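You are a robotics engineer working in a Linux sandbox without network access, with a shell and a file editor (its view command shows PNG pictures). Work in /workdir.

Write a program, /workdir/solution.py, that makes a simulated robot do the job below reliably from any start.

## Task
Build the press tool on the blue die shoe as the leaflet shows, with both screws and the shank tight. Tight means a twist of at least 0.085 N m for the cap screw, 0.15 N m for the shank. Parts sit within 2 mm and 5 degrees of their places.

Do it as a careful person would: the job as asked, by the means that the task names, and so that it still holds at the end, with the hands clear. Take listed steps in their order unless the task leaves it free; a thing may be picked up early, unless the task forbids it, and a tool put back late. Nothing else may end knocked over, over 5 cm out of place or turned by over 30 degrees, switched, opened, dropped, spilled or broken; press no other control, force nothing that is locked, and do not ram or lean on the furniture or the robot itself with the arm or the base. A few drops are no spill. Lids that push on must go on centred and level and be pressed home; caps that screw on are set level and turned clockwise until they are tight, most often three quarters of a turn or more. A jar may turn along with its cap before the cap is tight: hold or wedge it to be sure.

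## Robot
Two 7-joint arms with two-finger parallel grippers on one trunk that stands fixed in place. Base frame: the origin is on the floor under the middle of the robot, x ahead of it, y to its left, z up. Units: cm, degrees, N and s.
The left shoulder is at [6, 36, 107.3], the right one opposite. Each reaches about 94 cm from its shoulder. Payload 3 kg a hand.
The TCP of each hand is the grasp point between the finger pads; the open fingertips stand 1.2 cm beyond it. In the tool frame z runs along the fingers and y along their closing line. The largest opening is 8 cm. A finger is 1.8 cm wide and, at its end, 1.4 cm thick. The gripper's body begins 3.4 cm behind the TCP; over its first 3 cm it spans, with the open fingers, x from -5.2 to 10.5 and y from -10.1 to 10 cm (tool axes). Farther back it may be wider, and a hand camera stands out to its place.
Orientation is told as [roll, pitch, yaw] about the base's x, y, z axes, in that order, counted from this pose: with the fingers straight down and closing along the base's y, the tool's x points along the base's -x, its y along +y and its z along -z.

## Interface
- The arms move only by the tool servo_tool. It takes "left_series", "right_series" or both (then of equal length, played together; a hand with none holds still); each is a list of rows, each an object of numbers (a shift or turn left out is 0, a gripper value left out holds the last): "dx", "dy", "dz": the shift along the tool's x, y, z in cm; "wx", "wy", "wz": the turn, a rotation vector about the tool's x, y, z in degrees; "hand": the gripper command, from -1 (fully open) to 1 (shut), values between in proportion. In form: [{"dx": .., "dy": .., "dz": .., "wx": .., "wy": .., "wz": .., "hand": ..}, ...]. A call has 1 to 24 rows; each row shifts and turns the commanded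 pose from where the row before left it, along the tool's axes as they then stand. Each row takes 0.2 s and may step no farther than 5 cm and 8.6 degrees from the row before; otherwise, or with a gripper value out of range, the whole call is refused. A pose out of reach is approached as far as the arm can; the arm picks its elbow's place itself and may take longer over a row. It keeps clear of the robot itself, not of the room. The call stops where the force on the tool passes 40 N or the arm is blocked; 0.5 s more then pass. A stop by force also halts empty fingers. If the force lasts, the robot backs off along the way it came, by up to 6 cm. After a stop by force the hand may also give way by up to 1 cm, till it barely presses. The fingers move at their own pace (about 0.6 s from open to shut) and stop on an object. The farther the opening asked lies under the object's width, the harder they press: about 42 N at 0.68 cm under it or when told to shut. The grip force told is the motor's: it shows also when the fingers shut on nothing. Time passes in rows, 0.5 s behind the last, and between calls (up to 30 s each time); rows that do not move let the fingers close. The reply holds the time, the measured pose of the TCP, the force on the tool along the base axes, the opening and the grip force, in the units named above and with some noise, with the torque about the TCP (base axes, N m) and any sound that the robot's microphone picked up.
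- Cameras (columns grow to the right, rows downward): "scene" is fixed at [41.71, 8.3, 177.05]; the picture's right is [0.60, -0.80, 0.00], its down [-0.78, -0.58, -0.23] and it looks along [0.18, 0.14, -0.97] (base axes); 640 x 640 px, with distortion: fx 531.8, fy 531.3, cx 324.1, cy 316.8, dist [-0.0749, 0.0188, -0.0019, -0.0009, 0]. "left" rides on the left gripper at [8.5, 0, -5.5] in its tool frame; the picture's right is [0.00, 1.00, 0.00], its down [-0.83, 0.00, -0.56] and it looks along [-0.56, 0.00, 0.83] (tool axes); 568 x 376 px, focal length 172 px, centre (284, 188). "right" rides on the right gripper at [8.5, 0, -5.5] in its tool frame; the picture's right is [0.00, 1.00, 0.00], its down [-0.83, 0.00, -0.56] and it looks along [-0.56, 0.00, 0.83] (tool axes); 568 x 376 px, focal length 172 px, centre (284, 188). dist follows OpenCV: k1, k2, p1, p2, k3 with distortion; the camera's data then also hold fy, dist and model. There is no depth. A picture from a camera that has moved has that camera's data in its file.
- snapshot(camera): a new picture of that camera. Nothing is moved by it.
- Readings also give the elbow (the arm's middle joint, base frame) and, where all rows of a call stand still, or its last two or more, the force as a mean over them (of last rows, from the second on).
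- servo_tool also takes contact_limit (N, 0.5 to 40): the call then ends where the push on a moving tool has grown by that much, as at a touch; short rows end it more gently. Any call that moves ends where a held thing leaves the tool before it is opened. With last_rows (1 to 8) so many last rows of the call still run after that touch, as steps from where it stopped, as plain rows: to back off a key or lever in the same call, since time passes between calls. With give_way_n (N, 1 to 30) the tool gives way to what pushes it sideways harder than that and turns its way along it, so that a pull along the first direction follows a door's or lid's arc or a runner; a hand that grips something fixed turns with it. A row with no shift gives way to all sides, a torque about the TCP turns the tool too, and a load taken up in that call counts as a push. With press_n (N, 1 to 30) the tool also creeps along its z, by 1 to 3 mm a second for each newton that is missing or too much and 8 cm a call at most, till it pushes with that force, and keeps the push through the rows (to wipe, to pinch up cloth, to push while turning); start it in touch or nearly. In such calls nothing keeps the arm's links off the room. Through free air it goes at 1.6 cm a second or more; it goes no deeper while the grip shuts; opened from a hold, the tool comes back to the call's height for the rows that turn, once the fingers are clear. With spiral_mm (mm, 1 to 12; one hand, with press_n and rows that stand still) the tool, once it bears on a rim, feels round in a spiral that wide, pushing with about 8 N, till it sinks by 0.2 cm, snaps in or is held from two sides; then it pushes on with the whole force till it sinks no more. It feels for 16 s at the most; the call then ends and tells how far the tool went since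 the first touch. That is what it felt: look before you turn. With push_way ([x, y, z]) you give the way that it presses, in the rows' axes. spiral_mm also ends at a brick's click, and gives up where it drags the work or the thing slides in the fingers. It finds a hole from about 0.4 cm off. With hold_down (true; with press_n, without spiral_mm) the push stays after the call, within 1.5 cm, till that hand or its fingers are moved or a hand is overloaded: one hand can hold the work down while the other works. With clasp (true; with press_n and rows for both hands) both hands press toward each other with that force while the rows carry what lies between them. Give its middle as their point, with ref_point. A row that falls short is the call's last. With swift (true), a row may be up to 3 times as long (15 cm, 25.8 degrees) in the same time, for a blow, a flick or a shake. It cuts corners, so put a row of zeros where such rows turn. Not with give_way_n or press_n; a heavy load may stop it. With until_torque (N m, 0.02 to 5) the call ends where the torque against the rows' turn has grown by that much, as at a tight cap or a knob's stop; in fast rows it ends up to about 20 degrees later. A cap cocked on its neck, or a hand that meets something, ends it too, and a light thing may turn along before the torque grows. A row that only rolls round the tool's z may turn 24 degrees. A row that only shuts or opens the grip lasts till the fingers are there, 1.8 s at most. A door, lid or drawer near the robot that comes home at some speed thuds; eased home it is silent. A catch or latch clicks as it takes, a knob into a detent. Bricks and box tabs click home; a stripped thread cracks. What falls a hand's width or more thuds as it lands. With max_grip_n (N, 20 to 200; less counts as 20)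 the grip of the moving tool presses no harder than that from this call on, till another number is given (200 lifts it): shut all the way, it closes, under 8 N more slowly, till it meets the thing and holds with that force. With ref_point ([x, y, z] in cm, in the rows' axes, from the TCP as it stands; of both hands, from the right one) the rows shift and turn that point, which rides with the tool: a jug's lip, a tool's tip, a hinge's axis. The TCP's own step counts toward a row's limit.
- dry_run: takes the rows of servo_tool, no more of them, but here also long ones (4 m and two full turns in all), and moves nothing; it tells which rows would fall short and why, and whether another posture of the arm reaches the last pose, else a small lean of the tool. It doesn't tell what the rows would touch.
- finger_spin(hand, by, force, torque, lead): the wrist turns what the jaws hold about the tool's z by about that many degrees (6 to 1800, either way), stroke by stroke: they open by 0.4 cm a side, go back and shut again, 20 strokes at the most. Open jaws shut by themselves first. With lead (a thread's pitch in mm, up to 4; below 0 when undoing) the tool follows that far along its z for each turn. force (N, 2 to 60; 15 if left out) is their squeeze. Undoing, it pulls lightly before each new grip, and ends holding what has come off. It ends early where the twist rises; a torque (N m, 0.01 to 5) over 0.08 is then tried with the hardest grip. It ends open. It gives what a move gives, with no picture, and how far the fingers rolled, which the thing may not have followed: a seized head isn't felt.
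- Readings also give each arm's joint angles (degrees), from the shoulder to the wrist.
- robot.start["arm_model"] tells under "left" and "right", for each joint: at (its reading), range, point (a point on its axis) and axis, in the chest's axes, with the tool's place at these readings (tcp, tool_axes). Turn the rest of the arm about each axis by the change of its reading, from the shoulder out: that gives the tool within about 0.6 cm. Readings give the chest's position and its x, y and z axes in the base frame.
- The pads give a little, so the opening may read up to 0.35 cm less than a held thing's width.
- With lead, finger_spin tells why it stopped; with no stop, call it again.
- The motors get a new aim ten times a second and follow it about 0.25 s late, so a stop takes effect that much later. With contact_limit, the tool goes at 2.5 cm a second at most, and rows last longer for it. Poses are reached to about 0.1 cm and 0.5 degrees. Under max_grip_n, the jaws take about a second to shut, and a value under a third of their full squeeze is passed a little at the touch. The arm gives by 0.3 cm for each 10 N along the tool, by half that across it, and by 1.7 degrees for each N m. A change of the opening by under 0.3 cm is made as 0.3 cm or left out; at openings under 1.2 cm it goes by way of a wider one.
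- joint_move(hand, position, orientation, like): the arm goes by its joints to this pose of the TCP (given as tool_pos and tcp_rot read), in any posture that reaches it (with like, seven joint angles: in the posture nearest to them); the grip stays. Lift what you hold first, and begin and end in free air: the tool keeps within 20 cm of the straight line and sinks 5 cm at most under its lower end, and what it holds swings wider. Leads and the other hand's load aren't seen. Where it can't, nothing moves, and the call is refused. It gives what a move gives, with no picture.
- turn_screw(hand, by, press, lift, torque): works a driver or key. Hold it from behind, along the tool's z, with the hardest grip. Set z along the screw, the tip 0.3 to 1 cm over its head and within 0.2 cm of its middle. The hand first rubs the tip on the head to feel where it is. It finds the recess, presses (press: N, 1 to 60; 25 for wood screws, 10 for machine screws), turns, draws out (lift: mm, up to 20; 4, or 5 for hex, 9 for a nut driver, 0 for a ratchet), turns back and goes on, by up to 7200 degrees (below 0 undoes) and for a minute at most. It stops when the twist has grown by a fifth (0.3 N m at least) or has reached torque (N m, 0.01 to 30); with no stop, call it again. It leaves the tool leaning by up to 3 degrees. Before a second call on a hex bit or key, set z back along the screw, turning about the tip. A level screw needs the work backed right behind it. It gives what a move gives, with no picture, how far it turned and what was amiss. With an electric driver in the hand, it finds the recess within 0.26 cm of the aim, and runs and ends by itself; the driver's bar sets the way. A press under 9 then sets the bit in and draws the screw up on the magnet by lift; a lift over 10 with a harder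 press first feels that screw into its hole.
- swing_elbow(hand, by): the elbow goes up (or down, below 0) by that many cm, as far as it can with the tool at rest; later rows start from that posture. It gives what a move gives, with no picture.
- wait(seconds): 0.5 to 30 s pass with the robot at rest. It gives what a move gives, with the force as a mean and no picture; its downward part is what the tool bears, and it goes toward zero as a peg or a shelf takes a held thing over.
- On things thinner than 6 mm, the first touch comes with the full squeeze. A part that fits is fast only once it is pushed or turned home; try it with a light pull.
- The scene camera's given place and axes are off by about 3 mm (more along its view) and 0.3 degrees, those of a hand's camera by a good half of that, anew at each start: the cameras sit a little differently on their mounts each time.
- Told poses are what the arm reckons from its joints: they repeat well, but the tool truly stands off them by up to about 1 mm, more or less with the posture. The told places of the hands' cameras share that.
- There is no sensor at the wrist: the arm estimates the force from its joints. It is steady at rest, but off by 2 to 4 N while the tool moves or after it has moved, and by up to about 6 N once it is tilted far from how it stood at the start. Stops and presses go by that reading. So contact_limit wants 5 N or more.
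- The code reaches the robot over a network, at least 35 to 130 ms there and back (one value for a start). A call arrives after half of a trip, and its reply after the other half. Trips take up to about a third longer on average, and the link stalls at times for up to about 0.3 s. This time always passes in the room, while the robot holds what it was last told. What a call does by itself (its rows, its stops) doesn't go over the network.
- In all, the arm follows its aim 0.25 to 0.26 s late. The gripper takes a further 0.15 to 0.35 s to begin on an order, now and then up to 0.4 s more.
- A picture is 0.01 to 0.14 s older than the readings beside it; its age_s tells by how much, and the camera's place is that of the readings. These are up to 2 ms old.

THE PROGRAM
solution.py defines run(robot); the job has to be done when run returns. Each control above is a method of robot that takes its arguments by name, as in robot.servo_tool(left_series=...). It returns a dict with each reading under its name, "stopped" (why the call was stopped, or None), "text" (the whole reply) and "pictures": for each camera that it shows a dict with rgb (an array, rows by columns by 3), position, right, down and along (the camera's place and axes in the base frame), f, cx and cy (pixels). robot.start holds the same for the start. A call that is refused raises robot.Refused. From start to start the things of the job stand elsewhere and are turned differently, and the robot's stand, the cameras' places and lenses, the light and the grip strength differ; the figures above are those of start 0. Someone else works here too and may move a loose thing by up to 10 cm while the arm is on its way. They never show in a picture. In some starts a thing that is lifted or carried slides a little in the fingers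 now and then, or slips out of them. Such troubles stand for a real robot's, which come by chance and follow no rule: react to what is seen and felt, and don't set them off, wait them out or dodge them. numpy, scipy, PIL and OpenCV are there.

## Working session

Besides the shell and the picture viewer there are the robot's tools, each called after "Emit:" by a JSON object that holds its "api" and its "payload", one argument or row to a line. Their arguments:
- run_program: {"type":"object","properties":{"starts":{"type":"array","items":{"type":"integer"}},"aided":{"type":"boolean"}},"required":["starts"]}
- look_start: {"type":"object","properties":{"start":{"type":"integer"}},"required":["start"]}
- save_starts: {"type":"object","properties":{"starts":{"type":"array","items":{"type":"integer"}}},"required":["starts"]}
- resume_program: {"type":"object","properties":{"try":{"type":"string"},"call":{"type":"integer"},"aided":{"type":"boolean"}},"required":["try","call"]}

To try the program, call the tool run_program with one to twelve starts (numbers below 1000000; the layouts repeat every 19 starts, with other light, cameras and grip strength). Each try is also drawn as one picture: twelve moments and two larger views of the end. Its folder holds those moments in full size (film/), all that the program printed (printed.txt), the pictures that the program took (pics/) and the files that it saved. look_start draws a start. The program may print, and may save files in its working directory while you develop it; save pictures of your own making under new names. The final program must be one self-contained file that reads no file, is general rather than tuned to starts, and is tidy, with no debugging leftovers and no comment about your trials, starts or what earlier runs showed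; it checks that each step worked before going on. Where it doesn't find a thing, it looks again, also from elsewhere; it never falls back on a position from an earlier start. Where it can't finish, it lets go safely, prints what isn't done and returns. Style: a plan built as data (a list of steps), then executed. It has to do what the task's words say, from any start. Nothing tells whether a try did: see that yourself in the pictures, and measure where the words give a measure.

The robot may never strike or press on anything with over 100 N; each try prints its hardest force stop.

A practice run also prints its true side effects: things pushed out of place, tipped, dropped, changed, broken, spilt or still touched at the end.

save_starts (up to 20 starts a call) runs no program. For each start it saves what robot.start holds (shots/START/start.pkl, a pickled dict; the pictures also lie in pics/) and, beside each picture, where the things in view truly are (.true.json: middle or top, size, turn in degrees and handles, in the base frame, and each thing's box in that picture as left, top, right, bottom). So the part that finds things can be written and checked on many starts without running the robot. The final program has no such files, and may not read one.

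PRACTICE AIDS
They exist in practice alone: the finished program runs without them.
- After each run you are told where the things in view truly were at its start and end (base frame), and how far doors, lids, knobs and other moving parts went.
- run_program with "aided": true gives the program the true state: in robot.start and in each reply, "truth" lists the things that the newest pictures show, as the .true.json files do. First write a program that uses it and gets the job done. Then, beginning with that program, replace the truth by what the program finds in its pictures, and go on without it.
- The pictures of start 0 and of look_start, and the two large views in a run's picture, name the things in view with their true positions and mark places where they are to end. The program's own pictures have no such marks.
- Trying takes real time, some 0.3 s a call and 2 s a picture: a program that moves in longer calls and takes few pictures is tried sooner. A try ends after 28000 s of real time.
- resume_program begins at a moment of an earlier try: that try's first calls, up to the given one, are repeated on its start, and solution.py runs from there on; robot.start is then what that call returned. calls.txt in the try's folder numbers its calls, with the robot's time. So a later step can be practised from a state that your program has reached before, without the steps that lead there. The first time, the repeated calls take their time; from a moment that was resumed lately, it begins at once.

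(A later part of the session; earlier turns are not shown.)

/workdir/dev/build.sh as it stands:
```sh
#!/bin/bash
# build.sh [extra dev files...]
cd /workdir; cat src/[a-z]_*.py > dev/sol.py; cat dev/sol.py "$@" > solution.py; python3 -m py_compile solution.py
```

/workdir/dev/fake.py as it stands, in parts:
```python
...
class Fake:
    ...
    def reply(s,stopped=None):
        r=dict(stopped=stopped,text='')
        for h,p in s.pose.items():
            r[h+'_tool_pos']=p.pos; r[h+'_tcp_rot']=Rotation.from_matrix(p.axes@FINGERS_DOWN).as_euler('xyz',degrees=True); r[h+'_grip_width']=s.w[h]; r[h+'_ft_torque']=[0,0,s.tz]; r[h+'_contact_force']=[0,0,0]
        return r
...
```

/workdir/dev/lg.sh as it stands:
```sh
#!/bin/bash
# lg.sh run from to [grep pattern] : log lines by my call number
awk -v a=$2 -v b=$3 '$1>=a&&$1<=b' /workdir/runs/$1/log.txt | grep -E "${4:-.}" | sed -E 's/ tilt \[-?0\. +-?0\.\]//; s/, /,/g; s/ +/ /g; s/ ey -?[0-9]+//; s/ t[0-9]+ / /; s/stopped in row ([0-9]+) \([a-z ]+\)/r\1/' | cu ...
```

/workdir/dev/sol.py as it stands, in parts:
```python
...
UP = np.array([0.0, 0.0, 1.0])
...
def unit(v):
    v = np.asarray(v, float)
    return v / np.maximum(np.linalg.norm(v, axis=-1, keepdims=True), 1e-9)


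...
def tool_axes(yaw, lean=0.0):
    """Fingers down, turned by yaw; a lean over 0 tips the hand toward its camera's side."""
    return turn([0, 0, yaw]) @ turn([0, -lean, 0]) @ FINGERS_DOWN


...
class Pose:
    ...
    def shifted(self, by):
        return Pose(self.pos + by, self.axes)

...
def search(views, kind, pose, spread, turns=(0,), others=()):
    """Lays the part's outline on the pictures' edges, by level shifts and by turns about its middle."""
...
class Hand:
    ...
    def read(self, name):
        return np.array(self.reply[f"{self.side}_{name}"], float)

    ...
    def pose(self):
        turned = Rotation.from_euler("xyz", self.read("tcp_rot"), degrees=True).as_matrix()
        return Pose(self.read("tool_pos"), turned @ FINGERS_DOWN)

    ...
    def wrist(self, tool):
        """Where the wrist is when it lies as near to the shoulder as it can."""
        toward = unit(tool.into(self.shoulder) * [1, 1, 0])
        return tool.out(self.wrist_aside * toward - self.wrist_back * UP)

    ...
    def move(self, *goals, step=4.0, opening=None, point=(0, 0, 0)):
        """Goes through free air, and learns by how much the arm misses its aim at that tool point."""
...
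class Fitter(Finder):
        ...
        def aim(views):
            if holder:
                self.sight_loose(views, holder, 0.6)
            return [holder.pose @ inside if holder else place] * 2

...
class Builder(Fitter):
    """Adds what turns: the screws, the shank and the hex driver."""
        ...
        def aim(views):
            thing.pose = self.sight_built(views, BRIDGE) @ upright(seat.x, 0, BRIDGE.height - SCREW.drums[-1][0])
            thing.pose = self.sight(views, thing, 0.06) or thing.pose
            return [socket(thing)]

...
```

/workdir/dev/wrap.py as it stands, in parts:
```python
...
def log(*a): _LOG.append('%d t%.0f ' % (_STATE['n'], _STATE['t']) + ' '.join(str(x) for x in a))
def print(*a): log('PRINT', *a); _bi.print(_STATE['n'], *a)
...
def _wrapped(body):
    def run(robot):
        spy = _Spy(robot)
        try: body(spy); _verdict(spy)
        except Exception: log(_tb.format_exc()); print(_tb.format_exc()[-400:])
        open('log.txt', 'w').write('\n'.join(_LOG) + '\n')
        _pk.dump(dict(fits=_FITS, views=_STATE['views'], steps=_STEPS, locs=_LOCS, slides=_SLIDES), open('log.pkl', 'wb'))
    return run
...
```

```bash
cd /workdir && grep -h SLID runs/023_*/log.txt | cut -c1-200; cat dev/fake.py | head -150; cat dev/show.py; cat dev/ed.py
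```

```text
85 t136 SLID guide pillar [-0.65 -0.    0.77] [-0. -5. -0.] TRUE err [-0.17  0.09 -0.8 ] y145.0 t0
260 t420 SLID stripper plate [0.07 0.   0.3 ] [ 0.  2. -0.] 
296 t485 SLID die spring [-0.39  0.    0.38] [ 0. -9. -0.] TRUE err [ 0.1   0.13 -0.33] y-168.0 t1
366 t592 SLID punch plate [0.03 0.   0.51] [ 0.  2. -0.] TRUE err [ 0.03 -0.03 -0.11] y179.0 t1
80 t125 SLID guide pillar [-0.26 -0.   -0.  ] [ 0. -2. -0.] TRUE err [0.04 0.04 0.03] y-24.0 t0
142 t228 SLID guide pillar [-0.5  -0.    0.72] [-0. -5.  0.] TRUE err [ 0.18 -0.02 -0.53] y-29.0 t12
# fake.py layouts|all drop_probability [seed] [v] : kinematic stand-in to exercise the control flow and the planner
import os; os.environ['OMP_NUM_THREADS']=os.environ['OPENBLAS_NUM_THREADS']='1'
import sys,glob,pickle,time,traceback; sys.path.insert(0,'/workdir/dev')
import show, sol
from sol import *
from multiprocessing import Pool
np.set_printoptions(precision=1, suppress=True, linewidth=200); cv2.setNumThreads(1)
class Refused(Exception): pass
class Fake:
    Refused=Refused
    def __init__(s,lay,p,seed):
        s.start=pickle.load(open(f'/workdir/shots/{lay}/start.pkl','rb')); s.rng=np.random.default_rng([seed,lay]); s.p=p
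        s.pose={h:Hand(s,h).pose for h in ('left','right')}; s.w={'left':8.,'right':8.}; s.held={'left':None,'right':None}; s.n=0; s.tz=0; s.true={}; s.log=[]; s.near=9
    def reply(s,stopped=None):
        r=dict(stopped=stopped,text='')
        for h,p in s.pose.items():
            r[h+'_tool_pos']=p.pos; r[h+'_tcp_rot']=Rotation.from_matrix(p.axes@FINGERS_DOWN).as_euler('xyz',degrees=True); r[h+'_grip_width']=s.w[h]; r[h+'_ft_torque']=[0,0,s.tz]; r[h+'_contact_force']=[0,0,0]
        return r
    def servo_tool(s,contact_limit=None,**k):
        (name,rows),=k.items(); h=name[:-7]; s.n+=1; b=s.b; assert 1<=len(rows)<=24
        who=[f.name for f in traceback.extract_stack()]; s.tz=.4*('wind' in who)
        drop=s.rng.integers(len(rows)) if s.held[h] and 'travel' in who and s.rng.random()<s.p/2 else -1
        for i,r in enumerate(rows):
            d=np.array([r[c] for c in ('dx','dy','dz')]); w=np.array([r[c] for c in ('wx','wy','wz')])
            assert np.linalg.norm(d)<=5 and (np.linalg.norm(w)<=8.6 or (abs(w[2])<=24 and not d.any() and not w[:2].any())),r
            s.pose[h]=s.pose[h]@Pose(d,turn(w))
            if 'hand' in r:
                want=4*(1-r['hand'])
                if want>0: s.held[h]=None; s.w[h]=want
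                elif not s.held[h]:
                    t=min((t for t in b.things if t.kind.grip),key=lambda t:np.linalg.norm(np.vstack([t.pose.out(core(t.kind)),t.middle])-s.pose[h].pos,axis=1).min())
                    if s.w[h]>0: s.held[h]=t; s.w[h]=t.kind.width-.1
            if i==drop:
                t=s.held[h]; s.held[h]=None; s.w[h]=0; s.fall(t,s.pose[h].pos); return s.reply('the held thing left the tool')
        return s.reply()
    def fall(s,t,at):
        k=t.kind; others=[o for o in s.b.things if o is not t]
        for _ in range(999):
            spot=np.r_[at[:2]+s.rng.normal(0,4+_/20,2),TABLE]
            p=resting(k,spot,s.rng.uniform(0,360),0 if k.box or (k.stands and s.rng.random()<.4) else lying_tilt(k)); P=p.out(skin(k))+.05*UP
            if not any(o.contains(P).any() or Thing(k,p).contains(o.pose.out(skin(o.kind))).any() for o in others): break
        s.true[k]=p; s.log.append('  DROP %s at %s tilt %.0f'%(k.name,spot,p.tilt))
    def wait(s,seconds): return s.reply()
    def dry_run(s,**k): assert all(1<=len(r)<=24 for r in k.values()),k; return dict(text='ok')
    def snapshot(s,camera): return dict(pictures={camera:s.start['pictures'][camera]})
def job(a):
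    lay,p,seed=a; R=Fake(lay,p,seed); t0=time.time()
    d=show.load([r for r in sorted(glob.glob('/workdir/runs/0[12][089]_start%d'%lay)) if os.path.exists(r+'/log.pkl')][-1].split('/')[-1])
    vs=[show.view(d,n) for n in sorted(d['views'])[1:6]]
    def overview(b,aside=0): O['overview'](b,aside); return vs[:4],vs[4]
    def init(b,r): O['init'](b,r); R.b=b
    def refine_(views,kind,pose,*a,**k): r=O['refine'](views,kind,pose,*a,**k) if (views[0] in vs or 'v' in sys.argv) else 0; return r if views[0] in vs else (pose,.8)
    def locate_(views,kind,near,spread,others,guesses=()):
        if 'v' in sys.argv: O['locate'](views,kind,near,spread,others,guesses)
        p=R.true[kind]; return [(.9 if np.abs(Thing(kind,p).middle-near)[:2].max()<spread else .3,p)]
    def put(b,place,stance):
        k=b.load.thing.kind; R.log.append('  put %s %s tilt %.0f'%(k.name,place.pos,place.tilt)); R.true[k]=resting(k,np.r_[place.pos[:2],TABLE],0) if 5<place.tilt<30 else place; O['put'](b,place,stance)
    def take(b,g):
        if g.thing.handled or g.cost>8: R.log.append('  take %s %s cost %.1f lean %s'%(g.thing.kind.name,g.hand.side,g.cost,[int(np.degrees(np.arcsin(-t.axes[2,0]))) for t in g.tools]))
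        O['take'](b,g)
    Bench.overview=overview; Bench.__init__=init; Hand.calibrate=lambda h,v,shoe:shoe; sol.refine=refine_; sol.locate=locate_; Fitter.put_down=put; Fitter.take=take
    sol.find_slide=lambda v,k,h,d:('v' in sys.argv and O['slide'](v,k,h,d),h)[1]; sol.search=lambda v,k,p,*a,**kw:O['search'](v,k,p,*a,**kw) if v[0] in vs else ('v' in sys.argv and O['search'](v,k,p,*a,**kw),p)[1]
    sol.print=lambda *a:R.log.append(' '.join(a)[:110]) if 'left the tool' not in a[0] else 0
    try: sol.run(R)
    except Exception: R.log.append(traceback.format_exc()[-600:])
    ok=R.log[-1].startswith('The press'); L=R.log[:-1] if ok else R.log
    if ok and 'q' in sys.argv: L=[]
    if not ok and 'q' in sys.argv: L=L[max([i for i,l in enumerate(L) if 'DROP' in l]+[0]):]
    return '\n'.join(['layout %d %s drops %d calls %d %.0fs'%(lay,'ok' if ok else 'FAIL',sum('DROP' in l for l in R.log),R.n,time.time()-t0)]+list(dict.fromkeys(L)))
O=dict(overview=Bench.overview,init=Bench.__init__,refine=refine,seated=Finder.sight_seated,locate=locate,put=Fitter.put_down,take=Fitter.take,slide=find_slide,search=search)
if __name__=='__main__':
    lays=range(19) if sys.argv[1]=='all' else map(int,sys.argv[1].split(',')); seed=int(sys.argv[3]) if sys.argv[3:] else 0
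    for r in Pool(2).imap(job,[(l,float(sys.argv[2]),seed) for l in lays]): print(r,flush=True)
# show.py run out cols scale crop(l,t,r,b or -) [raw] n n n ...   : logged views with fits drawn
import sys, pickle, cv2, numpy as np
sys.path.insert(0,'/workdir/dev'); import sol
from sol import *
KINDS={k.name:k for k in vars(sol).values() if isinstance(k,Kind)}
def load(run): return pickle.load(open(f'/workdir/runs/{run}/log.pkl','rb'))
def things(L): return [Thing(KINDS[e[0]],Pose(e[1],e[2]),*e[3:]) for e in L]
def view(d,n):
    e=d['views'][n]; rgb=cv2.imdecode(e['png'],1); ax=e['told'][1]
    v=View(dict(rgb=rgb,position=e['told'][0],right=ax[:,0],down=ax[:,1],along=ax[:,2],f=e['focal'][0],fy=e['focal'][1],cx=e['centre'][0]+.5,cy=e['centre'][1]+.5,dist=e['dist']))
    v.camera=Pose(*e['cam']); v.free=cv2.imdecode(e['free'],0); v.tool=e['tool'] and Pose(*e['tool']); v.opening=e['opening']; v.truth=e['truth']; v.n=n
    return v
if __name__=='__main__':
    run,out,cols,sc,crop=sys.argv[1:6]; ns=sys.argv[6:]; raw=ns[0]=='raw'; ns=ns[raw:]; cols=int(cols); sc=float(sc)
    D={}; ims=[]
    for n in ns:
        r,n=(n.split(':') if ':' in n else (run,n)); n=int(n); d=D.setdefault(r,None) or load(r); D[r]=d
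        v=view(d,n); l,t,rr,b=(0,0,v.rgb.shape[1],v.rgb.shape[0]) if crop=='-' else map(int,crop.split(','))
        im=cv2.resize(v.rgb[t:b,l:rr].astype(np.uint8),None,fx=sc,fy=sc,interpolation=cv2.INTER_CUBIC)
        for f in d['fits']:
            if n==f['n'][-1] and not raw and f['kind'] in KINDS:
                p,_=seen_outline(v,KINDS[f['kind']],Pose(*f['pose']),things(f.get('others',[])))
                if len(p):
                  for q,s in zip(v.project(p),v.shows(p)):
                    cv2.circle(im,tuple(np.round(((q+.5-[l,t])*sc-.5)*16).astype(int).tolist()),16,(255,0,255) if s else (0,200,255),-1,cv2.LINE_AA,4)
        cv2.putText(im,f'{r[-8:]} {n}',(3,14),0,.5,(255,255,0)); ims.append(im)
    h=max(i.shape[0] for i in ims); w=max(i.shape[1] for i in ims); M=np.zeros((h*((len(ims)+cols-1)//cols),w*cols,3),np.uint8)
    for j,im in enumerate(ims): M[j//cols*h:j//cols*h+im.shape[0],j%cols*w:j%cols*w+im.shape[1]]=im
    cv2.imwrite(out,M[...,::-1])
def sub(p,*pairs):
    p='/workdir/'+p; s=open(p).read()
    for a,b in zip(pairs[::2],pairs[1::2]):
        assert s.count(a)==1,(p,a,s.count(a))
        s=s.replace(a,b)
    open(p,'w').write(s)
def cut(p,a,b,new):
    p='/workdir/'+p; s=open(p).read(); i=s.index(a); j=s.index(b,i) if b else len(s)
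    open(p,'w').write(s[:i]+new+s[j:])
```

```bash
cd /workdir && python3 - <<'E'
import glob,re
import numpy as np
for f in sorted(glob.glob('runs/02[23]_*/log.txt')):
    for l in open(f):
        m=re.match(r'(\d+) t\d+ (held|SLID) (.*?) \[.*TRUE err \[(.*?)\] y(\S+) t(\d+)',l)
        if m:
            e=np.array(m[4].split(),float)
            if m[2]=='SLID' or abs(e[2])>0.15 or np.hypot(*e[:2])>.2: print(f[5:-8],l.strip()[:150])
E
grep -l "SLID guide pillar \[-0.26" runs/023_*/log.txt; cat dev/t_hold.py
```

```text
022_start19 442 t644 SLID clamp bridge [-0.23  0.   -0.07] [-0. -8. -0.] TRUE err [0.07 0.19 0.02] y-90.0 t6
022_start19 485 t696 SLID clamp bridge [-0.17 -0.   -0.07] [-0. -6. -0.] TRUE err [0.03 0.21 0.03] y-90.0 t5
022_start19 536 t756 SLID clamp bridge [-0.01 -0.   -0.05] [-0. -6. -0.] TRUE err [0.06 0.11 0.03] y-90.0 t6
022_start19 585 t814 SLID clamp bridge [ 0.09 -0.    0.02] [-0. -2. -0.] TRUE err [ 0.01 -0.08 -0.04] y-90.0 t6
022_start19 707 t964 SLID clamp bridge [-0.22  0.    0.23] [-0. -4. -0.] TRUE err [0.16 0.06 0.32] y0.0 t7
022_start20 300 t425 held punch [0. 0. 0.] [0. 0. 0.] TRUE err [ 0.24 -0.38 -0.13] y-107.0 t11
022_start21 108 t179 held guide pillar [0. 0. 0.] [0. 0. 0.] TRUE err [ 0.12  0.25 -0.03] y-80.0 t0
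022_start21 131 t212 held die bush [0. 0. 0.] [0. 0. 0.] TRUE err [ 0.09  0.19 -0.07] y-130.0 t0
022_start21 213 t334 held die spring [0. 0. 0.] [0. 0. 0.] TRUE err [-0.05  0.21  0.01] y90.0 t0
022_start21 674 t1075 held cap screw [0. 0. 0.] [0. 0. 0.] TRUE err [ 0.06 -0.21  0.04] y-91.0 t8
022_start22 250 t385 held punch plate [0. 0. 0.] [0. 0. 0.] TRUE err [-0.03  0.01  0.2 ] y-90.0 t1
022_start29 56 t89 SLID die bush [0.06 0.   0.3 ] [-0. -1. -0.] TRUE err [-0.02  0.07  0.  ] y-34.0 t0
022_start33 652 t1038 held cap screw [0. 0. 0.] [0. 0. 0.] TRUE err [-0.06 -0.2  -0.  ] y-125.0 t11
023_start19 85 t136 SLID guide pillar [-0.65 -0.    0.77] [-0. -5. -0.] TRUE err [-0.17  0.09 -0.8 ] y145.0 t0
023_start19 296 t485 SLID die spring [-0.39  0.    0.38] [ 0. -9. -0.] TRUE err [ 0.1   0.13 -0.33] y-168.0 t1
023_start19 312 t509 held die spring [0. 0. 0.] [0. 0. 0.] TRUE err [ 0.08  0.12 -0.27] y-168.0 t10
023_start19 327 t531 held die spring [0. 0. 0.] [0. 0. 0.] TRUE err [-0.07  0.12 -0.29] y12.0 t11
023_start19 342 t552 held die spring [0. 0. 0.] [0. 0. 0.] TRUE err [ 0.06  0.14 -0.18] y-175.0 t11
023_start19 515 t842 held clamp bridge [0. 0. 0.] [0. 0. 0.] TRUE err [0.09 0.03 0.22] y-179.0 t2
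023_start19 625 t1008 held cap screw [0. 0. 0.] [0. 0. 0.] TRUE err [ 0.04  0.2  -0.  ] y-12.0 t77
023_start21 121 t207 held guide pillar [0. 0. 0.] [0. 0. 0.] TRUE err [-0.13  0.19 -0.1 ] y3.0 t28
023_start21 199 t329 held die bush [0. 0. 0.] [0. 0. 0.] TRUE err [-0.18  0.11 -0.02] y-15.0 t5
023_start21 541 t900 held cap screw [0. 0. 0.] [0. 0. 0.] TRUE err [ 0.09  0.05 -0.17] y163.0 t11
023_start21 776 t1332 held shank [0. 0. 0.] [0. 0. 0.] TRUE err [-0.16  0.16  0.03] y14.0 t12
023_start22 366 t592 SLID punch plate [0.03 0.   0.51] [ 0.  2. -0.] TRUE err [ 0.03 -0.03 -0.11] y179.0 t1
023_start24 80 t125 SLID guide pillar [-0.26 -0.   -0.  ] [ 0. -2. -0.] TRUE err [0.04 0.04 0.03] y-24.0 t0
023_start32 142 t228 SLID guide pillar [-0.5  -0.    0.72] [-0. -5.  0.] TRUE err [ 0.18 -0.02 -0.53] y-29.0 t12
023_start32 706 t1142 held cap screw [0. 0. 0.] [0. 0. 0.] TRUE err [-0.21  0.09  0.2 ] y-20.0 t4
runs/023_start24/log.txt
# in-hand position along the tool's x (at the part's middle): believed, true, and as seen with loose slack
import sys,glob; sys.path.insert(0,'/workdir/dev')
from show import *
np.set_printoptions(precision=2, suppress=True, linewidth=200)
R={}
for r in sorted(glob.glob('/workdir/runs/'+sys.argv[1])):
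    r=r.split('/')[-1]; d=load(r); last=None
    for e in d['slides']:
        k=KINDS[e['kind']]; held=Pose(*e['held']); vs=[view(d,n) for n in e['n']]; mid=Thing(k,held).middle; T=[]
        again=last and last[0] is k and e['n'][0]-last[1]<20; last=k,e['n'][0]
        for v in vs:
            c=[v.tool.into(t['centre']) for t in v.truth if t['name']==k.name]
            if c: T.append(min(c,key=lambda c:np.linalg.norm(c-mid)))
        if len(T)<2 or again or np.linalg.norm(T[0]-T[1])>.8: continue
        true=np.mean(T,0); lean=np.degrees(np.arcsin(held.axes[0,2]))
        p,s=refine([v.from_tool() for v in vs],k,held,(.15,.03,.02,.2,.2,0),frame=upright(0,0,0)); seen=Thing(k,p).middle
        p2,s=refine([v.from_tool() for v in vs],k,held,(.15,.03,.15,.2,.2,0),frame=upright(0,0,0)); seen2=Thing(k,p2).middle
        if abs(lean)>3: print(r[9:],e['n'][0],k.name,'lean %.0f'%lean,'believed',mid,'true-believed',true-mid,'seen-true x %.2f'%(seen-true)[0],(seen2-true)[[0,2]],'sup %.2f'%s)
        else: R.setdefault(k.name,[]).append([mid[0],true[0],*(true-mid)[[0,2]],(seen-true)[0],*(seen2-true)[[0,2]],s])
print('believed x, true x, true-believed x z, seen-true x, seen2-true x z, support')
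for k,A in R.items(): print('%-14s'%k,len(A),'median',np.median(A,0),'sd',np.std(A,0))
```

```bash
cd /workdir && timeout 500 python3 dev/t_hold.py '023_*' | tail -12; grep -h PRINT runs/023_*/log.txt | grep -v "END\|is built" | cut -c1-150
```

```text
33 691 hex driver lean -27 believed [ 1.88 -0.    3.95] true-believed [-0.13  0.   -0.02] seen-true x 0.13 [ 0.14 -0.02] sup 0.89
believed x, true x, true-believed x z, seen-true x, seen2-true x z, support
guide pillar   18 median [ 0.01  0.05  0.04  0.01 -0.12 -0.12 -0.02  0.87] sd [0.03 0.04 0.04 0.02 0.04 0.03 0.03 0.04]
die spring     17 median [ 0.01 -0.04 -0.05 -0.   -0.02 -0.02  0.01  0.71] sd [0.03 0.07 0.06 0.03 0.04 0.05 0.03 0.1 ]
punch plate    9 median [-0.36 -0.34  0.03  0.01 -0.02 -0.   -0.03  0.84] sd [0.02 0.04 0.03 0.13 0.02 0.02 0.06 0.11]
punch          17 median [-0.    0.07  0.06 -0.06 -0.11 -0.15  0.1   0.93] sd [0.03 0.05 0.05 0.03 0.04 0.04 0.03 0.05]
clamp bridge   8 median [-0.34 -0.27  0.06 -0.01 -0.05 -0.02 -0.02  0.85] sd [0.03 0.04 0.03 0.09 0.04 0.04 0.03 0.06]
cap screw      17 median [ 0.01 -0.04 -0.01 -0.01 -0.08 -0.06 -0.02  0.87] sd [0.03 0.05 0.05 0.04 0.04 0.03 0.03 0.04]
hex driver     19 median [ 0.02  0.09  0.08 -0.05 -0.11  0.02 -0.05  0.9 ] sd [0.02 0.05 0.03 0.03 0.06 0.04 0.03 0.05]
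shank          8 median [ 0.02  0.03  0.02 -0.   -0.03  0.06 -0.07  0.98] sd [0.03 0.04 0.03 0.01 0.04 0.03 0.03 0.06]
die bush       12 median [ 0.    0.04  0.04 -0.   -0.09 -0.12  0.04  0.87] sd [0.02 0.05 0.04 0.03 0.04 0.04 0.03 0.09]
stripper plate 2 median [-0.37 -0.34  0.02 -0.04 -0.02 -0.02  0.01  0.76] sd [0.   0.02 0.02 0.03 0.01 0.   0.06 0.01]
112 t175 PRINT put in the right guide pillar: the guide pillar is not seen in its place
219 t358 PRINT put in the right die bush: the die bush does not go in
304 t498 PRINT put in the left die spring: the die spring does not go in
319 t520 PRINT put in the left die spring: the die spring does not go in
334 t542 PRINT put in the left die spring: the die spring does not go in
550 t896 PRINT put in the left cap screw: the left arm did not get there: stopped in row 6 (left hand): the held thing left the tool
640 t1068 PRINT put in the shank: the right arm did not get there: stopped in row 8 (right hand): the arm was blocked
641 t1071 PRINT put in the shank: the right arm did not get there: stopped in row 3 (right hand): the arm was blocked
642 t1073 PRINT put in the shank: the right arm did not get there: stopped in row 4 (right hand): the arm was blocked
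161 t274 PRINT put in the left die bush: the die bush does not go in
176 t296 PRINT put in the left die bush: the die bush does not go in
191 t318 PRINT put in the left die bush: the die bush does not go in
182 t288 PRINT put in the stripper plate: the right arm did not get there: stopped in row 3 (right hand): the held thing left the tool
290 t468 PRINT put in the right die spring: the right arm did not get there: stopped in row 7 (right hand): the held thing left the tool
143 t229 PRINT put in the right die bush: the die bush is no longer where it was
128 t211 PRINT put in the left die bush: the die bush does not go in
169 t265 PRINT put in the right guide pillar: the guide pillar is not seen in its place
254 t400 PRINT put in the left die bush: the left arm did not get there: stopped in row 14 (left hand): the held thing left the tool
381 t622 PRINT put in the right die bush: the die bush does not go in
```

```bash
cd /workdir && W=200 dev/lg.sh 023_start21 140 208 'lower|fingers|check_load|PLAN|sight_loose'; echo; W=200 dev/lg.sh 023_start27 108 145 'lower|fingers|check_load|PLAN|sight_loose'; echo;  W=200 dev/lg.sh 023_start32 360 398 'lower|fingers|check_load|PLAN|sight_loose'; echo;  W=200 dev/lg.sh 023_start19 198 236 'lower|fingers|check_load|PLAN|sight_loose'
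```

```text
141 fit sight<sight_loose die bush [141] [62.97 -7.71 74. ] yaw 0.0 moved [-0.01 0.07 0. ] sup 0.80 TRUE err [0.07 0.09 0. ] y-120.0 t0
144 fit sight<sight_loose die bush [144] [63. -7.66 74. ] yaw 0.0 moved [0.03 0.06 0. ] sup 0.85 TRUE err [0.1 0.14 0. ] y-120.0 t0
146 fingers<take r [62.93,-7.63,76.33] [-0.3,-7.8,60.0] F [0.5,0.1,-1.8] Tz 0.06 w 1.92 35.6 
154 fit check_load<bring die bush [151,154] [ 71.48 -11.35 86.23] yaw 105.0 tilt [-12.6 -4.1] moved [-0. -0. 0.] sup 0.94 TRUE err [-0.16 0.07 0. ] y-16.0 t13
160 feel<lower r contact=6 [71.1,-11.37,78.52] [0.0,-8.2,49.9] F [1.5,2.4,-3.2] Tz 0.06 w 1.92 36.2 !! r9: touch INMISS [0.11 0.07]
161 back_off<lower r [71.0,-11.45,80.52] [0.0,-7.8,50.2] F [-1.9,-0.4,-3.1] Tz -0.14 w 1.92 35.5 
162 fingers<recover r [71.01,-11.43,80.58] [-0.1,-7.9,50.2] F [-2.1,-0.2,-3.0] Tz -0.17 w 1.92 36.2 
169 fit check_load<bring die bush [166,169] [ 71.16 -11.37 86.22] yaw 105.3 tilt [-3.3 -3.9] moved [ 0.03 -0.01 0. ] sup 0.86 TRUE err [-0.1 0.06 0.02] y-15.0 t5
175 feel<lower r contact=6 [71.02,-11.37,78.61] [0.0,-8.5,129.8] F [0.0,-0.4,-1.5] Tz 0.05 w 1.92 36.1 !! r8: touch INMISS [-0. 0.07]
176 back_off<lower r [71.05,-11.47,80.6] [0.0,-8.5,129.8] F [0.3,0.5,-2.7] Tz -0.07 w 1.92 36.2 
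177 fingers<recover r [71.07,-11.45,80.65] [0.0,-8.5,129.8] F [0.4,0.5,-2.7] Tz -0.08 w 1.92 36.1 
184 fit check_load<bring die bush [181,184] [ 70.9 -11.26 86.22] yaw -73.6 tilt [ 3.1 -8.7] moved [-0.01 0. 0. ] sup 0.94 TRUE err [ 0.16 -0.03 0.01] y166.0 t9
190 feel<lower r contact=6 [70.9,-11.59,78.76] [-0.1,-9.0,50.0] F [0.0,-0.8,-0.9] Tz 0.26 w 1.92 36.1 !! r9: touch INMISS [-0. -0.01]
191 back_off<lower r [70.84,-11.62,80.79] [-0.1,-9.1,50.0] F [0.0,-0.5,-1.6] Tz -0.13 w 1.92 35.5 
192 fingers<recover r [70.83,-11.62,80.76] [-0.1,-9.0,49.9] F [-0.1,-0.4,-1.6] Tz -0.15 w 1.92 35.9 
199 fit check_load<bring die bush [196,199] [ 71.08 -11.42 86.08] yaw 105.5 tilt [-2.8 -4.3] moved [ 0.02 -0.01 -0. ] sup 0.89 TRUE err [-0.17 0.1 -0.03] y-15.0 t5
205 feel<lower r contact=6 [70.93,-11.32,78.14] [-0.1,-9.2,129.7] F [-0.4,-1.0,-1.5] Tz -0.03 w 1.92 36.0 INMISS [0.02 0.02]
206 feel<lower r contact=7.0 [70.94,-11.33,77.84] [-0.1,-9.2,129.7] F [-0.8,-1.2,-0.5] Tz -0.02 w 1.92 35.3 !! r3: touch
207 fingers<let_go r [70.94,-11.32,77.84] [-0.1,-9.2,129.7] F [-0.8,-0.9,-0.8] Tz -0.02 w 2.7 0.0 

108 fit sight<sight_loose die bush [108] [65.13 32.21 74. ] yaw 0.0 moved [-0.01 -0.13 0. ] sup 0.78 TRUE err [ 0.13 -0.09 0. ] y-153.0 t0
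111 fit sight<sight_loose die bush [111] [65.12 32.22 74. ] yaw 0.0 moved [-0.01 0.01 0. ] sup 0.83 TRUE err [ 0.12 -0.08 0. ] y-153.0 t0
113 fingers<take l [65.13,32.23,76.23] [-0.1,-0.3,-59.9] F [2.0,-0.4,0.7] Tz -0.04 w 1.91 34.1 
121 fit check_load<bring die bush [118,121] [60.97 3.38 86.04] yaw 64.2 tilt [0.1 0.1] moved [ 0. 0. -0.01] sup 0.81 TRUE err [ 0.07 -0.02 0.04] y-88.0 t0
127 feel<lower l contact=6 [61.04,3.37,78.39] [0.0,-0.3,-89.7] F [0.3,-1.2,0.3] Tz 0.06 w 1.91 33.8 !! r8: touch INMISS [-0.02 -0.05]
128 back_off<lower l [61.04,3.38,80.39] [0.0,-0.3,-89.7] F [2.3,1.0,0.3] Tz -0.04 w 1.91 34.0 
129 fingers<recover l [61.04,3.38,80.39] [0.0,-0.3,-89.7] F [2.2,0.9,0.5] Tz -0.04 w 1.91 34.2 
136 fit check_load<bring die bush [133,136] [61.11 3.36 86.02] yaw 64.1 tilt [-1.1 0.2] moved [ 0.04 0. -0. ] sup 0.81 TRUE err [ 0.09 -0.03 0.01] y-89.0 t0
142 feel<lower l contact=6 [61.04,3.39,77.97] [0.1,0.5,-69.8] F [1.9,-2.8,0.8] Tz 0.08 w 1.91 33.9 INMISS [-0.01 -0.06]
143 feel<lower l contact=7.0 [61.05,3.39,77.72] [0.1,0.6,-69.7] F [2.2,-2.1,2.1] Tz 0.05 w 1.91 34.1 !! r3: touch
144 fingers<let_go l [61.01,3.5,77.75] [0.1,0.7,-69.7] F [3.2,0.2,1.4] Tz -0.03 w 2.71 0.0 

361 fit sight<sight_loose die bush [361] [69.33 2.6 74. ] yaw 0.0 moved [ 0.24 -0.17 0. ] sup 0.87 
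364 fit sight<sight_loose die bush [364] [69.34 2.62 74. ] yaw 0.0 moved [0.01 0.02 0. ] sup 0.86 
366 fingers<take r [69.31,2.59,76.21] [0.0,-0.1,149.9] F [-1.2,0.6,2.3] Tz 0.0 w 1.93 24.5 
374 fit check_load<bring die bush [371,374] [76.02 -4.4 86.05] yaw -160.7 tilt [-0.1 -0.2] moved [0.01 0.01 0.02] sup 0.92 
380 feel<lower r contact=6 [76.03,-4.53,78.44] [-0.1,0.0,89.8] F [-1.8,-0.2,0.2] Tz 0.01 w 1.93 24.4 !! r8: touch INMISS [0.05 0. ]
381 back_off<lower r [76.06,-4.56,80.46] [-0.1,0.0,89.8] F [-0.8,-0.9,-3.0] Tz -0.01 w 1.93 24.8 
382 fingers<recover r [76.05,-4.54,80.47] [-0.1,0.0,89.8] F [-0.9,-0.8,-3.2] Tz -0.01 w 1.93 24.6 
389 fit check_load<bring die bush [386,389] [76.06 -4.41 86.02] yaw -160.3 tilt [-1.1 -0.1] moved [ 0.04 -0.01 -0.01] sup 0.89 
395 feel<lower r contact=6 [76.02,-4.51,77.91] [0.0,1.1,70.3] F [-0.7,0.0,0.2] Tz 0.06 w 1.93 25.0 INMISS [0.03 0.01]
396 feel<lower r contact=7.0 [76.02,-4.52,77.72] [-0.1,1.2,70.2] F [-0.3,-0.8,-0.1] Tz 0.02 w 1.93 25.1 !! r3: touch
397 fingers<let_go r [76.04,-4.59,77.7] [-0.1,1.2,69.7] F [-1.2,-1.1,0.3] Tz -0.02 w 2.73 0.1 

199 fit sight<sight_loose die bush [199] [60.19 19.84 74. ] yaw 0.0 moved [-0.09 0. 0. ] sup 0.91 
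202 fit sight<sight_loose die bush [202] [60.19 19.88 74. ] yaw 0.0 moved [0. 0.04 0. ] sup 0.95 
204 fingers<take r [60.17,19.89,76.2] [0.2,-0.2,100.0] F [-0.3,-1.8,1.3] Tz 0.05 w 1.94 22.4 
212 fit check_load<bring die bush [209,212] [66.02 5.62 86.02] yaw 79.5 tilt [-0.3 -0.1] moved [-0. 0. 0.02] sup 0.97 
218 feel<lower r contact=6 [66.03,5.61,78.45] [0.0,0.1,90.3] F [1.0,-0.4,1.1] Tz 0.07 w 1.9 23.2 !! r8: touch INMISS [0.02 0.09]
219 back_off<lower r [66.0,5.48,80.46] [0.0,0.1,90.3] F [1.6,-1.3,-0.1] Tz -0.12 w 1.9 22.4 
220 fingers<recover r [65.99,5.49,80.46] [0.0,0.1,90.3] F [1.4,-1.0,-0.1] Tz -0.11 w 1.9 23.2 
227 fit check_load<bring die bush [224,227] [66.02 5.59 85.99] yaw -100.2 tilt [-0.4 -0.2] moved [ 0.01 -0. -0. ] sup 0.96 
233 feel<lower r contact=6 [66.07,5.63,78.03] [0.0,0.0,69.8] F [0.9,2.4,0.9] Tz 0.13 w 1.9 22.9 INMISS [0.06 0.12]
234 feel<lower r contact=7.0 [66.04,5.62,77.74] [0.1,0.2,69.8] F [2.2,-0.7,1.5] Tz 0.08 w 1.9 23.0 !! r3: touch
235 fingers<let_go r [66.03,5.46,77.72] [0.1,0.2,69.8] F [0.6,-2.5,-0.2] Tz 0.06 w 2.69 0.1 
```

```bash
cd /workdir && python3 - <<'E'
import glob,re
import numpy as np
# elbow y history of the right arm in run 20
L=[l for l in open('runs/023_start20/log.txt') if ' r ' in l and ' ey ' in l and 'move<travel' in l]
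last=None
for l in L:
    m=re.search(r'^(\d+) .* r (\[.*?\]) (\[.*?\]).* ey (-?\d+)',l); p=np.array(eval(m[2])); 
    if last is None or np.linalg.norm(p-last)>12: print(m[1],np.round(p),np.round(eval(m[3])),m[4]); last=p
E
cat > dev/exp_elbow.py <<'E'

def off(h):
    e = h.read('elbow') - h.shoulder; w = unit(h.wrist(h.pose) - h.shoulder); side = unit(np.cross(UP, w))
    return e @ side * h.sign, e @ np.cross(w, side)
def body(robot):
    b = Builder(robot); _STATE['b'] = b
    def show(tag, h): print(tag, h.side[0], 't%.1f' % h.reply['time_s'], h.pose.pos - h.aim.pos, 'el', h.read('elbow'), 'out %.1f up %.1f' % off(h), np.round(h.read('joint angles')))
    for h, park in ((b.hands[1], (58, -46)), (b.hands[0], (52, 56))):
        P = Pose(np.array([*park, 105.]), tool_axes(0)); W = Pose(np.array([62., 8 * h.sign, 100]), tool_axes(-60 * h.sign))
        h.move(P); show('park', h)
        for by in (30, -4, 30):
            h.reply = robot.swing_elbow(hand=h.side, by=by); show('swing %d' % by, h)
        print([l for l in h.reply['text'].split('\n') if l.split(':')[0] not in robot.start], h.reply['stopped'])
        h.move(W); show('work', h)
        for by in (30, -4):
            h.reply = robot.swing_elbow(hand=h.side, by=by); show('swing %d' % by, h)
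        h.move(W.shifted(UP)); show('up1', h)
        h.move(P); show('park', h)
        h.reply = robot.swing_elbow(hand=h.side, by=30); show('swing 30', h)
        h.move(P.shifted(UP)); show('up1', h)
run = _wrapped(body)
E
dev/build.sh dev/wrap.py dev/exp_elbow.py
```

```text
1 [ 62. -21. 103.] [ 0.  0. -0.] -33
18 [61. -3. 88.] [ 0.  0. -0.] -26
27 [ 61.  -3. 105.] [0. 0. 0.] -28
28 [ 58. -43. 105.] [0. 0. 0.] -37
139 [48.  1. 84.] [  0.   0. 100.] -25
149 [61. -5. 88.] [ -0.  -0. 175.] -29
172 [ 49. -34.  84.] [-0.  0. 96.] -34
182 [61. -3. 87.] [  0.   0. 176.] -25
211 [52.  9. 85.] [  0.   0. 100.] -17
243 [ 61.   3. 105.] [  0.  -0. 180.] -24
244 [ 58. -43. 105.] [ 0.  0. -0.] -38
281 [ 56. -33.  84.] [-0.  0. 96.] -32
291 [61. -3. 87.] [  0.   0. 175.] -24
313 [ 61.  -3. 105.] [ 0.  0. -4.] -23
314 [ 58. -43. 105.] [ 0.  0. -0.] -39
381 [ 63. -32.  85.] [ 0.  0. 96.] -26
391 [61. -3. 88.] [ -0.  -0. 176.] -20
413 [ 61.  -3. 105.] [ 0.  0. -4.] -17
414 [ 58. -43. 105.] [ 0. -0. -0.] -32
549 [ 69. -16.  94.] [-0. -0. 73.] -43
559 [61.  1. 98.] [  0.   0. 178.] -39
622 [ 69. -16.  91.] [ -0.  -0. 163.] -49
639 [ 69. -16. 105.] [ 0. -0. 75.] -46
640 [ 62. -31. 105.] [ 0. -0. 30.] -54
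```

Emit:
{"api": "run_program", "payload": {
  "starts": [0],
  "aided": true
}}

```text
start 0: the program ran to its end; ended at 11 s after 5 calls; force stops 0; side effects: pressed on wallx+ with the arm or base; picture: runs/024_start0/film.png
truly, at the start (base frame, cm): guide pillar middle [57.5, 43.9, 79.3], turned -85.0 degrees; die bush middle [51.7, 11.9, 75.1], turned 88.0 degrees; die spring middle [82.4, 13.4, 75.5], turned 114.0 degrees; punch middle [57.8, 39.4, 77.3], turned -85.0 degrees; guide pillar middle [52.7, 43.5, 79.3], turned -85.0 degrees; die bush middle [60.2, 19.7, 75.1], turned 7.0 degrees; die spring middle [74.3, 20.2, 75.5], turned 88.0 degrees; punch middle [53.0, 39.0, 77.3], turned -85.0 degrees; stripper plate middle [53.4, -15.1, 75.8], turned -91.0 degrees; punch plate middle [60.6, -15.2, 76.0], turned -91.0 degrees; clamp bridge middle [67.8, -15.3, 76.3], turned -91.0 degrees; cap screw middle [58.1, 35.4, 76.7], turned -85.0 degrees; cap screw middle [53.3, 35.0, 76.7], turned -85.0 degrees; shank middle [56.1, 30.2, 77.6], turned -85.0 degrees; white tool block middle [55.7, 36.2, 75.3], turned -85.0 degrees; new wheel middle [65.0, 72.0, 75.6], turned -90.0 degrees
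truly, at the end (base frame, cm): guide pillar middle [57.5, 43.9, 79.3], turned -85.0 degrees; die bush middle [51.7, 11.9, 75.1], turned 88.0 degrees; die spring middle [82.4, 13.4, 75.5], turned 114.0 degrees; punch middle [57.8, 39.4, 77.3], turned -85.0 degrees; guide pillar middle [52.7, 43.5, 79.3], turned -85.0 degrees; die bush middle [60.2, 19.7, 75.1], turned 7.0 degrees; die spring middle [74.3, 20.2, 75.5], turned 88.0 degrees; punch middle [53.0, 39.0, 77.3], turned -85.0 degrees; stripper plate middle [53.4, -15.1, 75.8], turned -91.0 degrees; punch plate middle [60.6, -15.2, 76.0], turned -91.0 degrees; clamp bridge middle [67.8, -15.3, 76.3], turned -91.0 degrees; cap screw middle [58.1, 35.4, 76.7], turned -85.0 degrees; cap screw middle [53.3, 35.0, 76.7], turned -85.0 degrees; shank middle [56.1, 30.2, 77.6], turned -85.0 degrees; wooden rest middle [60.6, -15.2, 74.7], turned -91.0 degrees; hex driver middle [81.0, -21.4, 80.9], turned -95.0 degrees
1 park r t3.6 [-0.04  0.39 -0.04] el [ 12.68 -37.72 139.2 ] out 0.6 up 26.8 [ 14.  -3. -24. 125.  -2.  57.  -7.]
2 swing 30 r t4.5 [-0.05  0.38 -0.05] el [ 12.68 -37.72 139.2 ] out 0.6 up 26.8 [ 14.  -3. -24. 125.  -3.  57.  -7.]
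3 swing -4 r t7.3 [ 0.28  0.25 -0.1 ] el [ 12.39 -42.41 138.7 ] out 5.4 up 26.3 [ 72. -10. -78. 124. -15.  58.   2.]
4 swing 30 r t8.2 [ 0.26  0.33 -0.06] el [ 12.4  -42.2  138.68] out 5.2 up 26.2 [ 71. -10. -78. 124. -15.  58.   2.]
4 ['right hand out of reach, approached as far as the arm can: row 1', 'hardest press of base, trunk or arm so far: 272 N', 'stops so far: 1'] None
5 ", line 1940, in _move2
    _move(s, *goals, **k)
    ~~~~~^^^^^^^^^^^^^^^^
  File "solution.py", line 889, in move
    self.glide(poses[1:], opening)
    ~~~~~~~~~~^^^^^^^^^^^^^^^^^^^^
  File "solution.py", line 872, in glide
    raise Trouble(f"the {self.side} arm did not get there: {(stopped or 'it fell short').split(';')[0]}")
<run_path>.Trouble: the right arm did not get there: it fell short
```

```bash
cd /workdir && cat runs/024_start0/log.txt | cut -c1-330 | head -20; cat runs/024_start0/calls.txt | cut -c1-200; ls runs/024_start0/film; grep -h "hardest press" runs/0[012]*/log.txt | cut -c1-60 | head -3; grep -l "hardest press" runs/*/log.txt
```

```text
1 t4     move<body r [57.89, -45.02, 104.89] [-1.2, -0.3, -0.9] F [-8.1, 25.5, -4.6] Tz -0.8 w 8.01 0.0 ey -38 
1 t4 PRINT park r t3.6 [-0.04  0.39 -0.04] el [ 12.68 -37.72 139.2 ] out 0.6 up 26.8 [ 14.  -3. -24. 125.  -2.  57.  -7.]
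2 t4     body<_run_code r by=30 [57.88, -45.03, 104.88] [-1.2, -0.3, -0.8] F [-8.0, 25.5, -4.3] Tz -0.79 w 8.01 0.0 ey -38 !! right hand out of reach, approached as far as the arm can: row 1
2 t4 PRINT swing 30 r t4.5 [-0.05  0.38 -0.05] el [ 12.68 -37.72 139.2 ] out 0.6 up 26.8 [ 14.  -3. -24. 125.  -3.  57.  -7.]
3 t7     body<_run_code r by=-4 [58.21, -45.16, 104.83] [-2.9, -0.2, -1.0] F [-2.8, 6.1, 2.7] Tz -0.11 w 8.01 0.1 ey -42 !! right hand out of reach, approached as far as the arm can: row 1 the right forearm leant on something, up to 293 N hardest press of base, trunk or arm so far: 272 N stopped (right hand): the arm was blocked
3 t7 PRINT swing -4 r t7.3 [ 0.28  0.25 -0.1 ] el [ 12.39 -42.41 138.7 ] out 5.4 up 26.3 [ 72. -10. -78. 124. -15.  58.   2.]
4 t8     body<_run_code r by=30 [58.19, -45.08, 104.87] [-2.9, -0.2, -1.0] F [-1.2, 2.4, -0.1] Tz 0.0 w 8.01 0.0 ey -42 !! right hand out of reach, approached as far as the arm can: row 1 hardest press of base, trunk or arm so far: 272 N
4 t8 PRINT swing 30 r t8.2 [ 0.26  0.33 -0.06] el [ 12.4  -42.2  138.68] out 5.2 up 26.2 [ 71. -10. -78. 124. -15.  58.   2.]
4 t8 PRINT ['right hand out of reach, approached as far as the arm can: row 1', 'hardest press of base, trunk or arm so far: 272 N', 'stops so far: 1'] None
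5 t11     move<body r [62.77, -8.0, 98.28] [-1.3, 2.2, 59.2] F [-0.5, 1.4, -0.6] Tz -0.08 w 8.01 0.2 ey -20 !! hardest press of base, trunk or arm so far: 272 N
5 t11 Traceback (most recent call last):
  File "solution.py", line 1964, in run
    try: body(spy); _verdict(spy)
         ~~~~^^^^^
  File "solution.py", line 1984, in body
    h.move(W); show('work', h)
    ~~~~~~^^^
  File "solution.py", line 1940, in _move2
    _move(s, *goals, **k)
    ~~~~~^^^^^^^^^^^^^^^^
1 3.6 s servo_tool
2 4.5 s swing_elbow
3 7.3 s swing_elbow
4 8.2 s swing_elbow
5 11.4 s servo_tool
00_0s.png
01_0s.png
02_0s.png
03_7s.png
04_7s.png
05_7s.png
06_7s.png
07_7s.png
08_7s.png
09_11s.png
10_11s.png
11_11s.png
640 t1068     move<travel r [62.27, -31.4, 105.15] [0.0, -0.
641 t1071     move<travel r [60.7, -35.13, 105.22] [-0.3, -0
642 t1073     move<travel r [58.47, -41.35, 105.24] [0.0, -0
runs/023_start20/log.txt
runs/024_start0/log.txt
```

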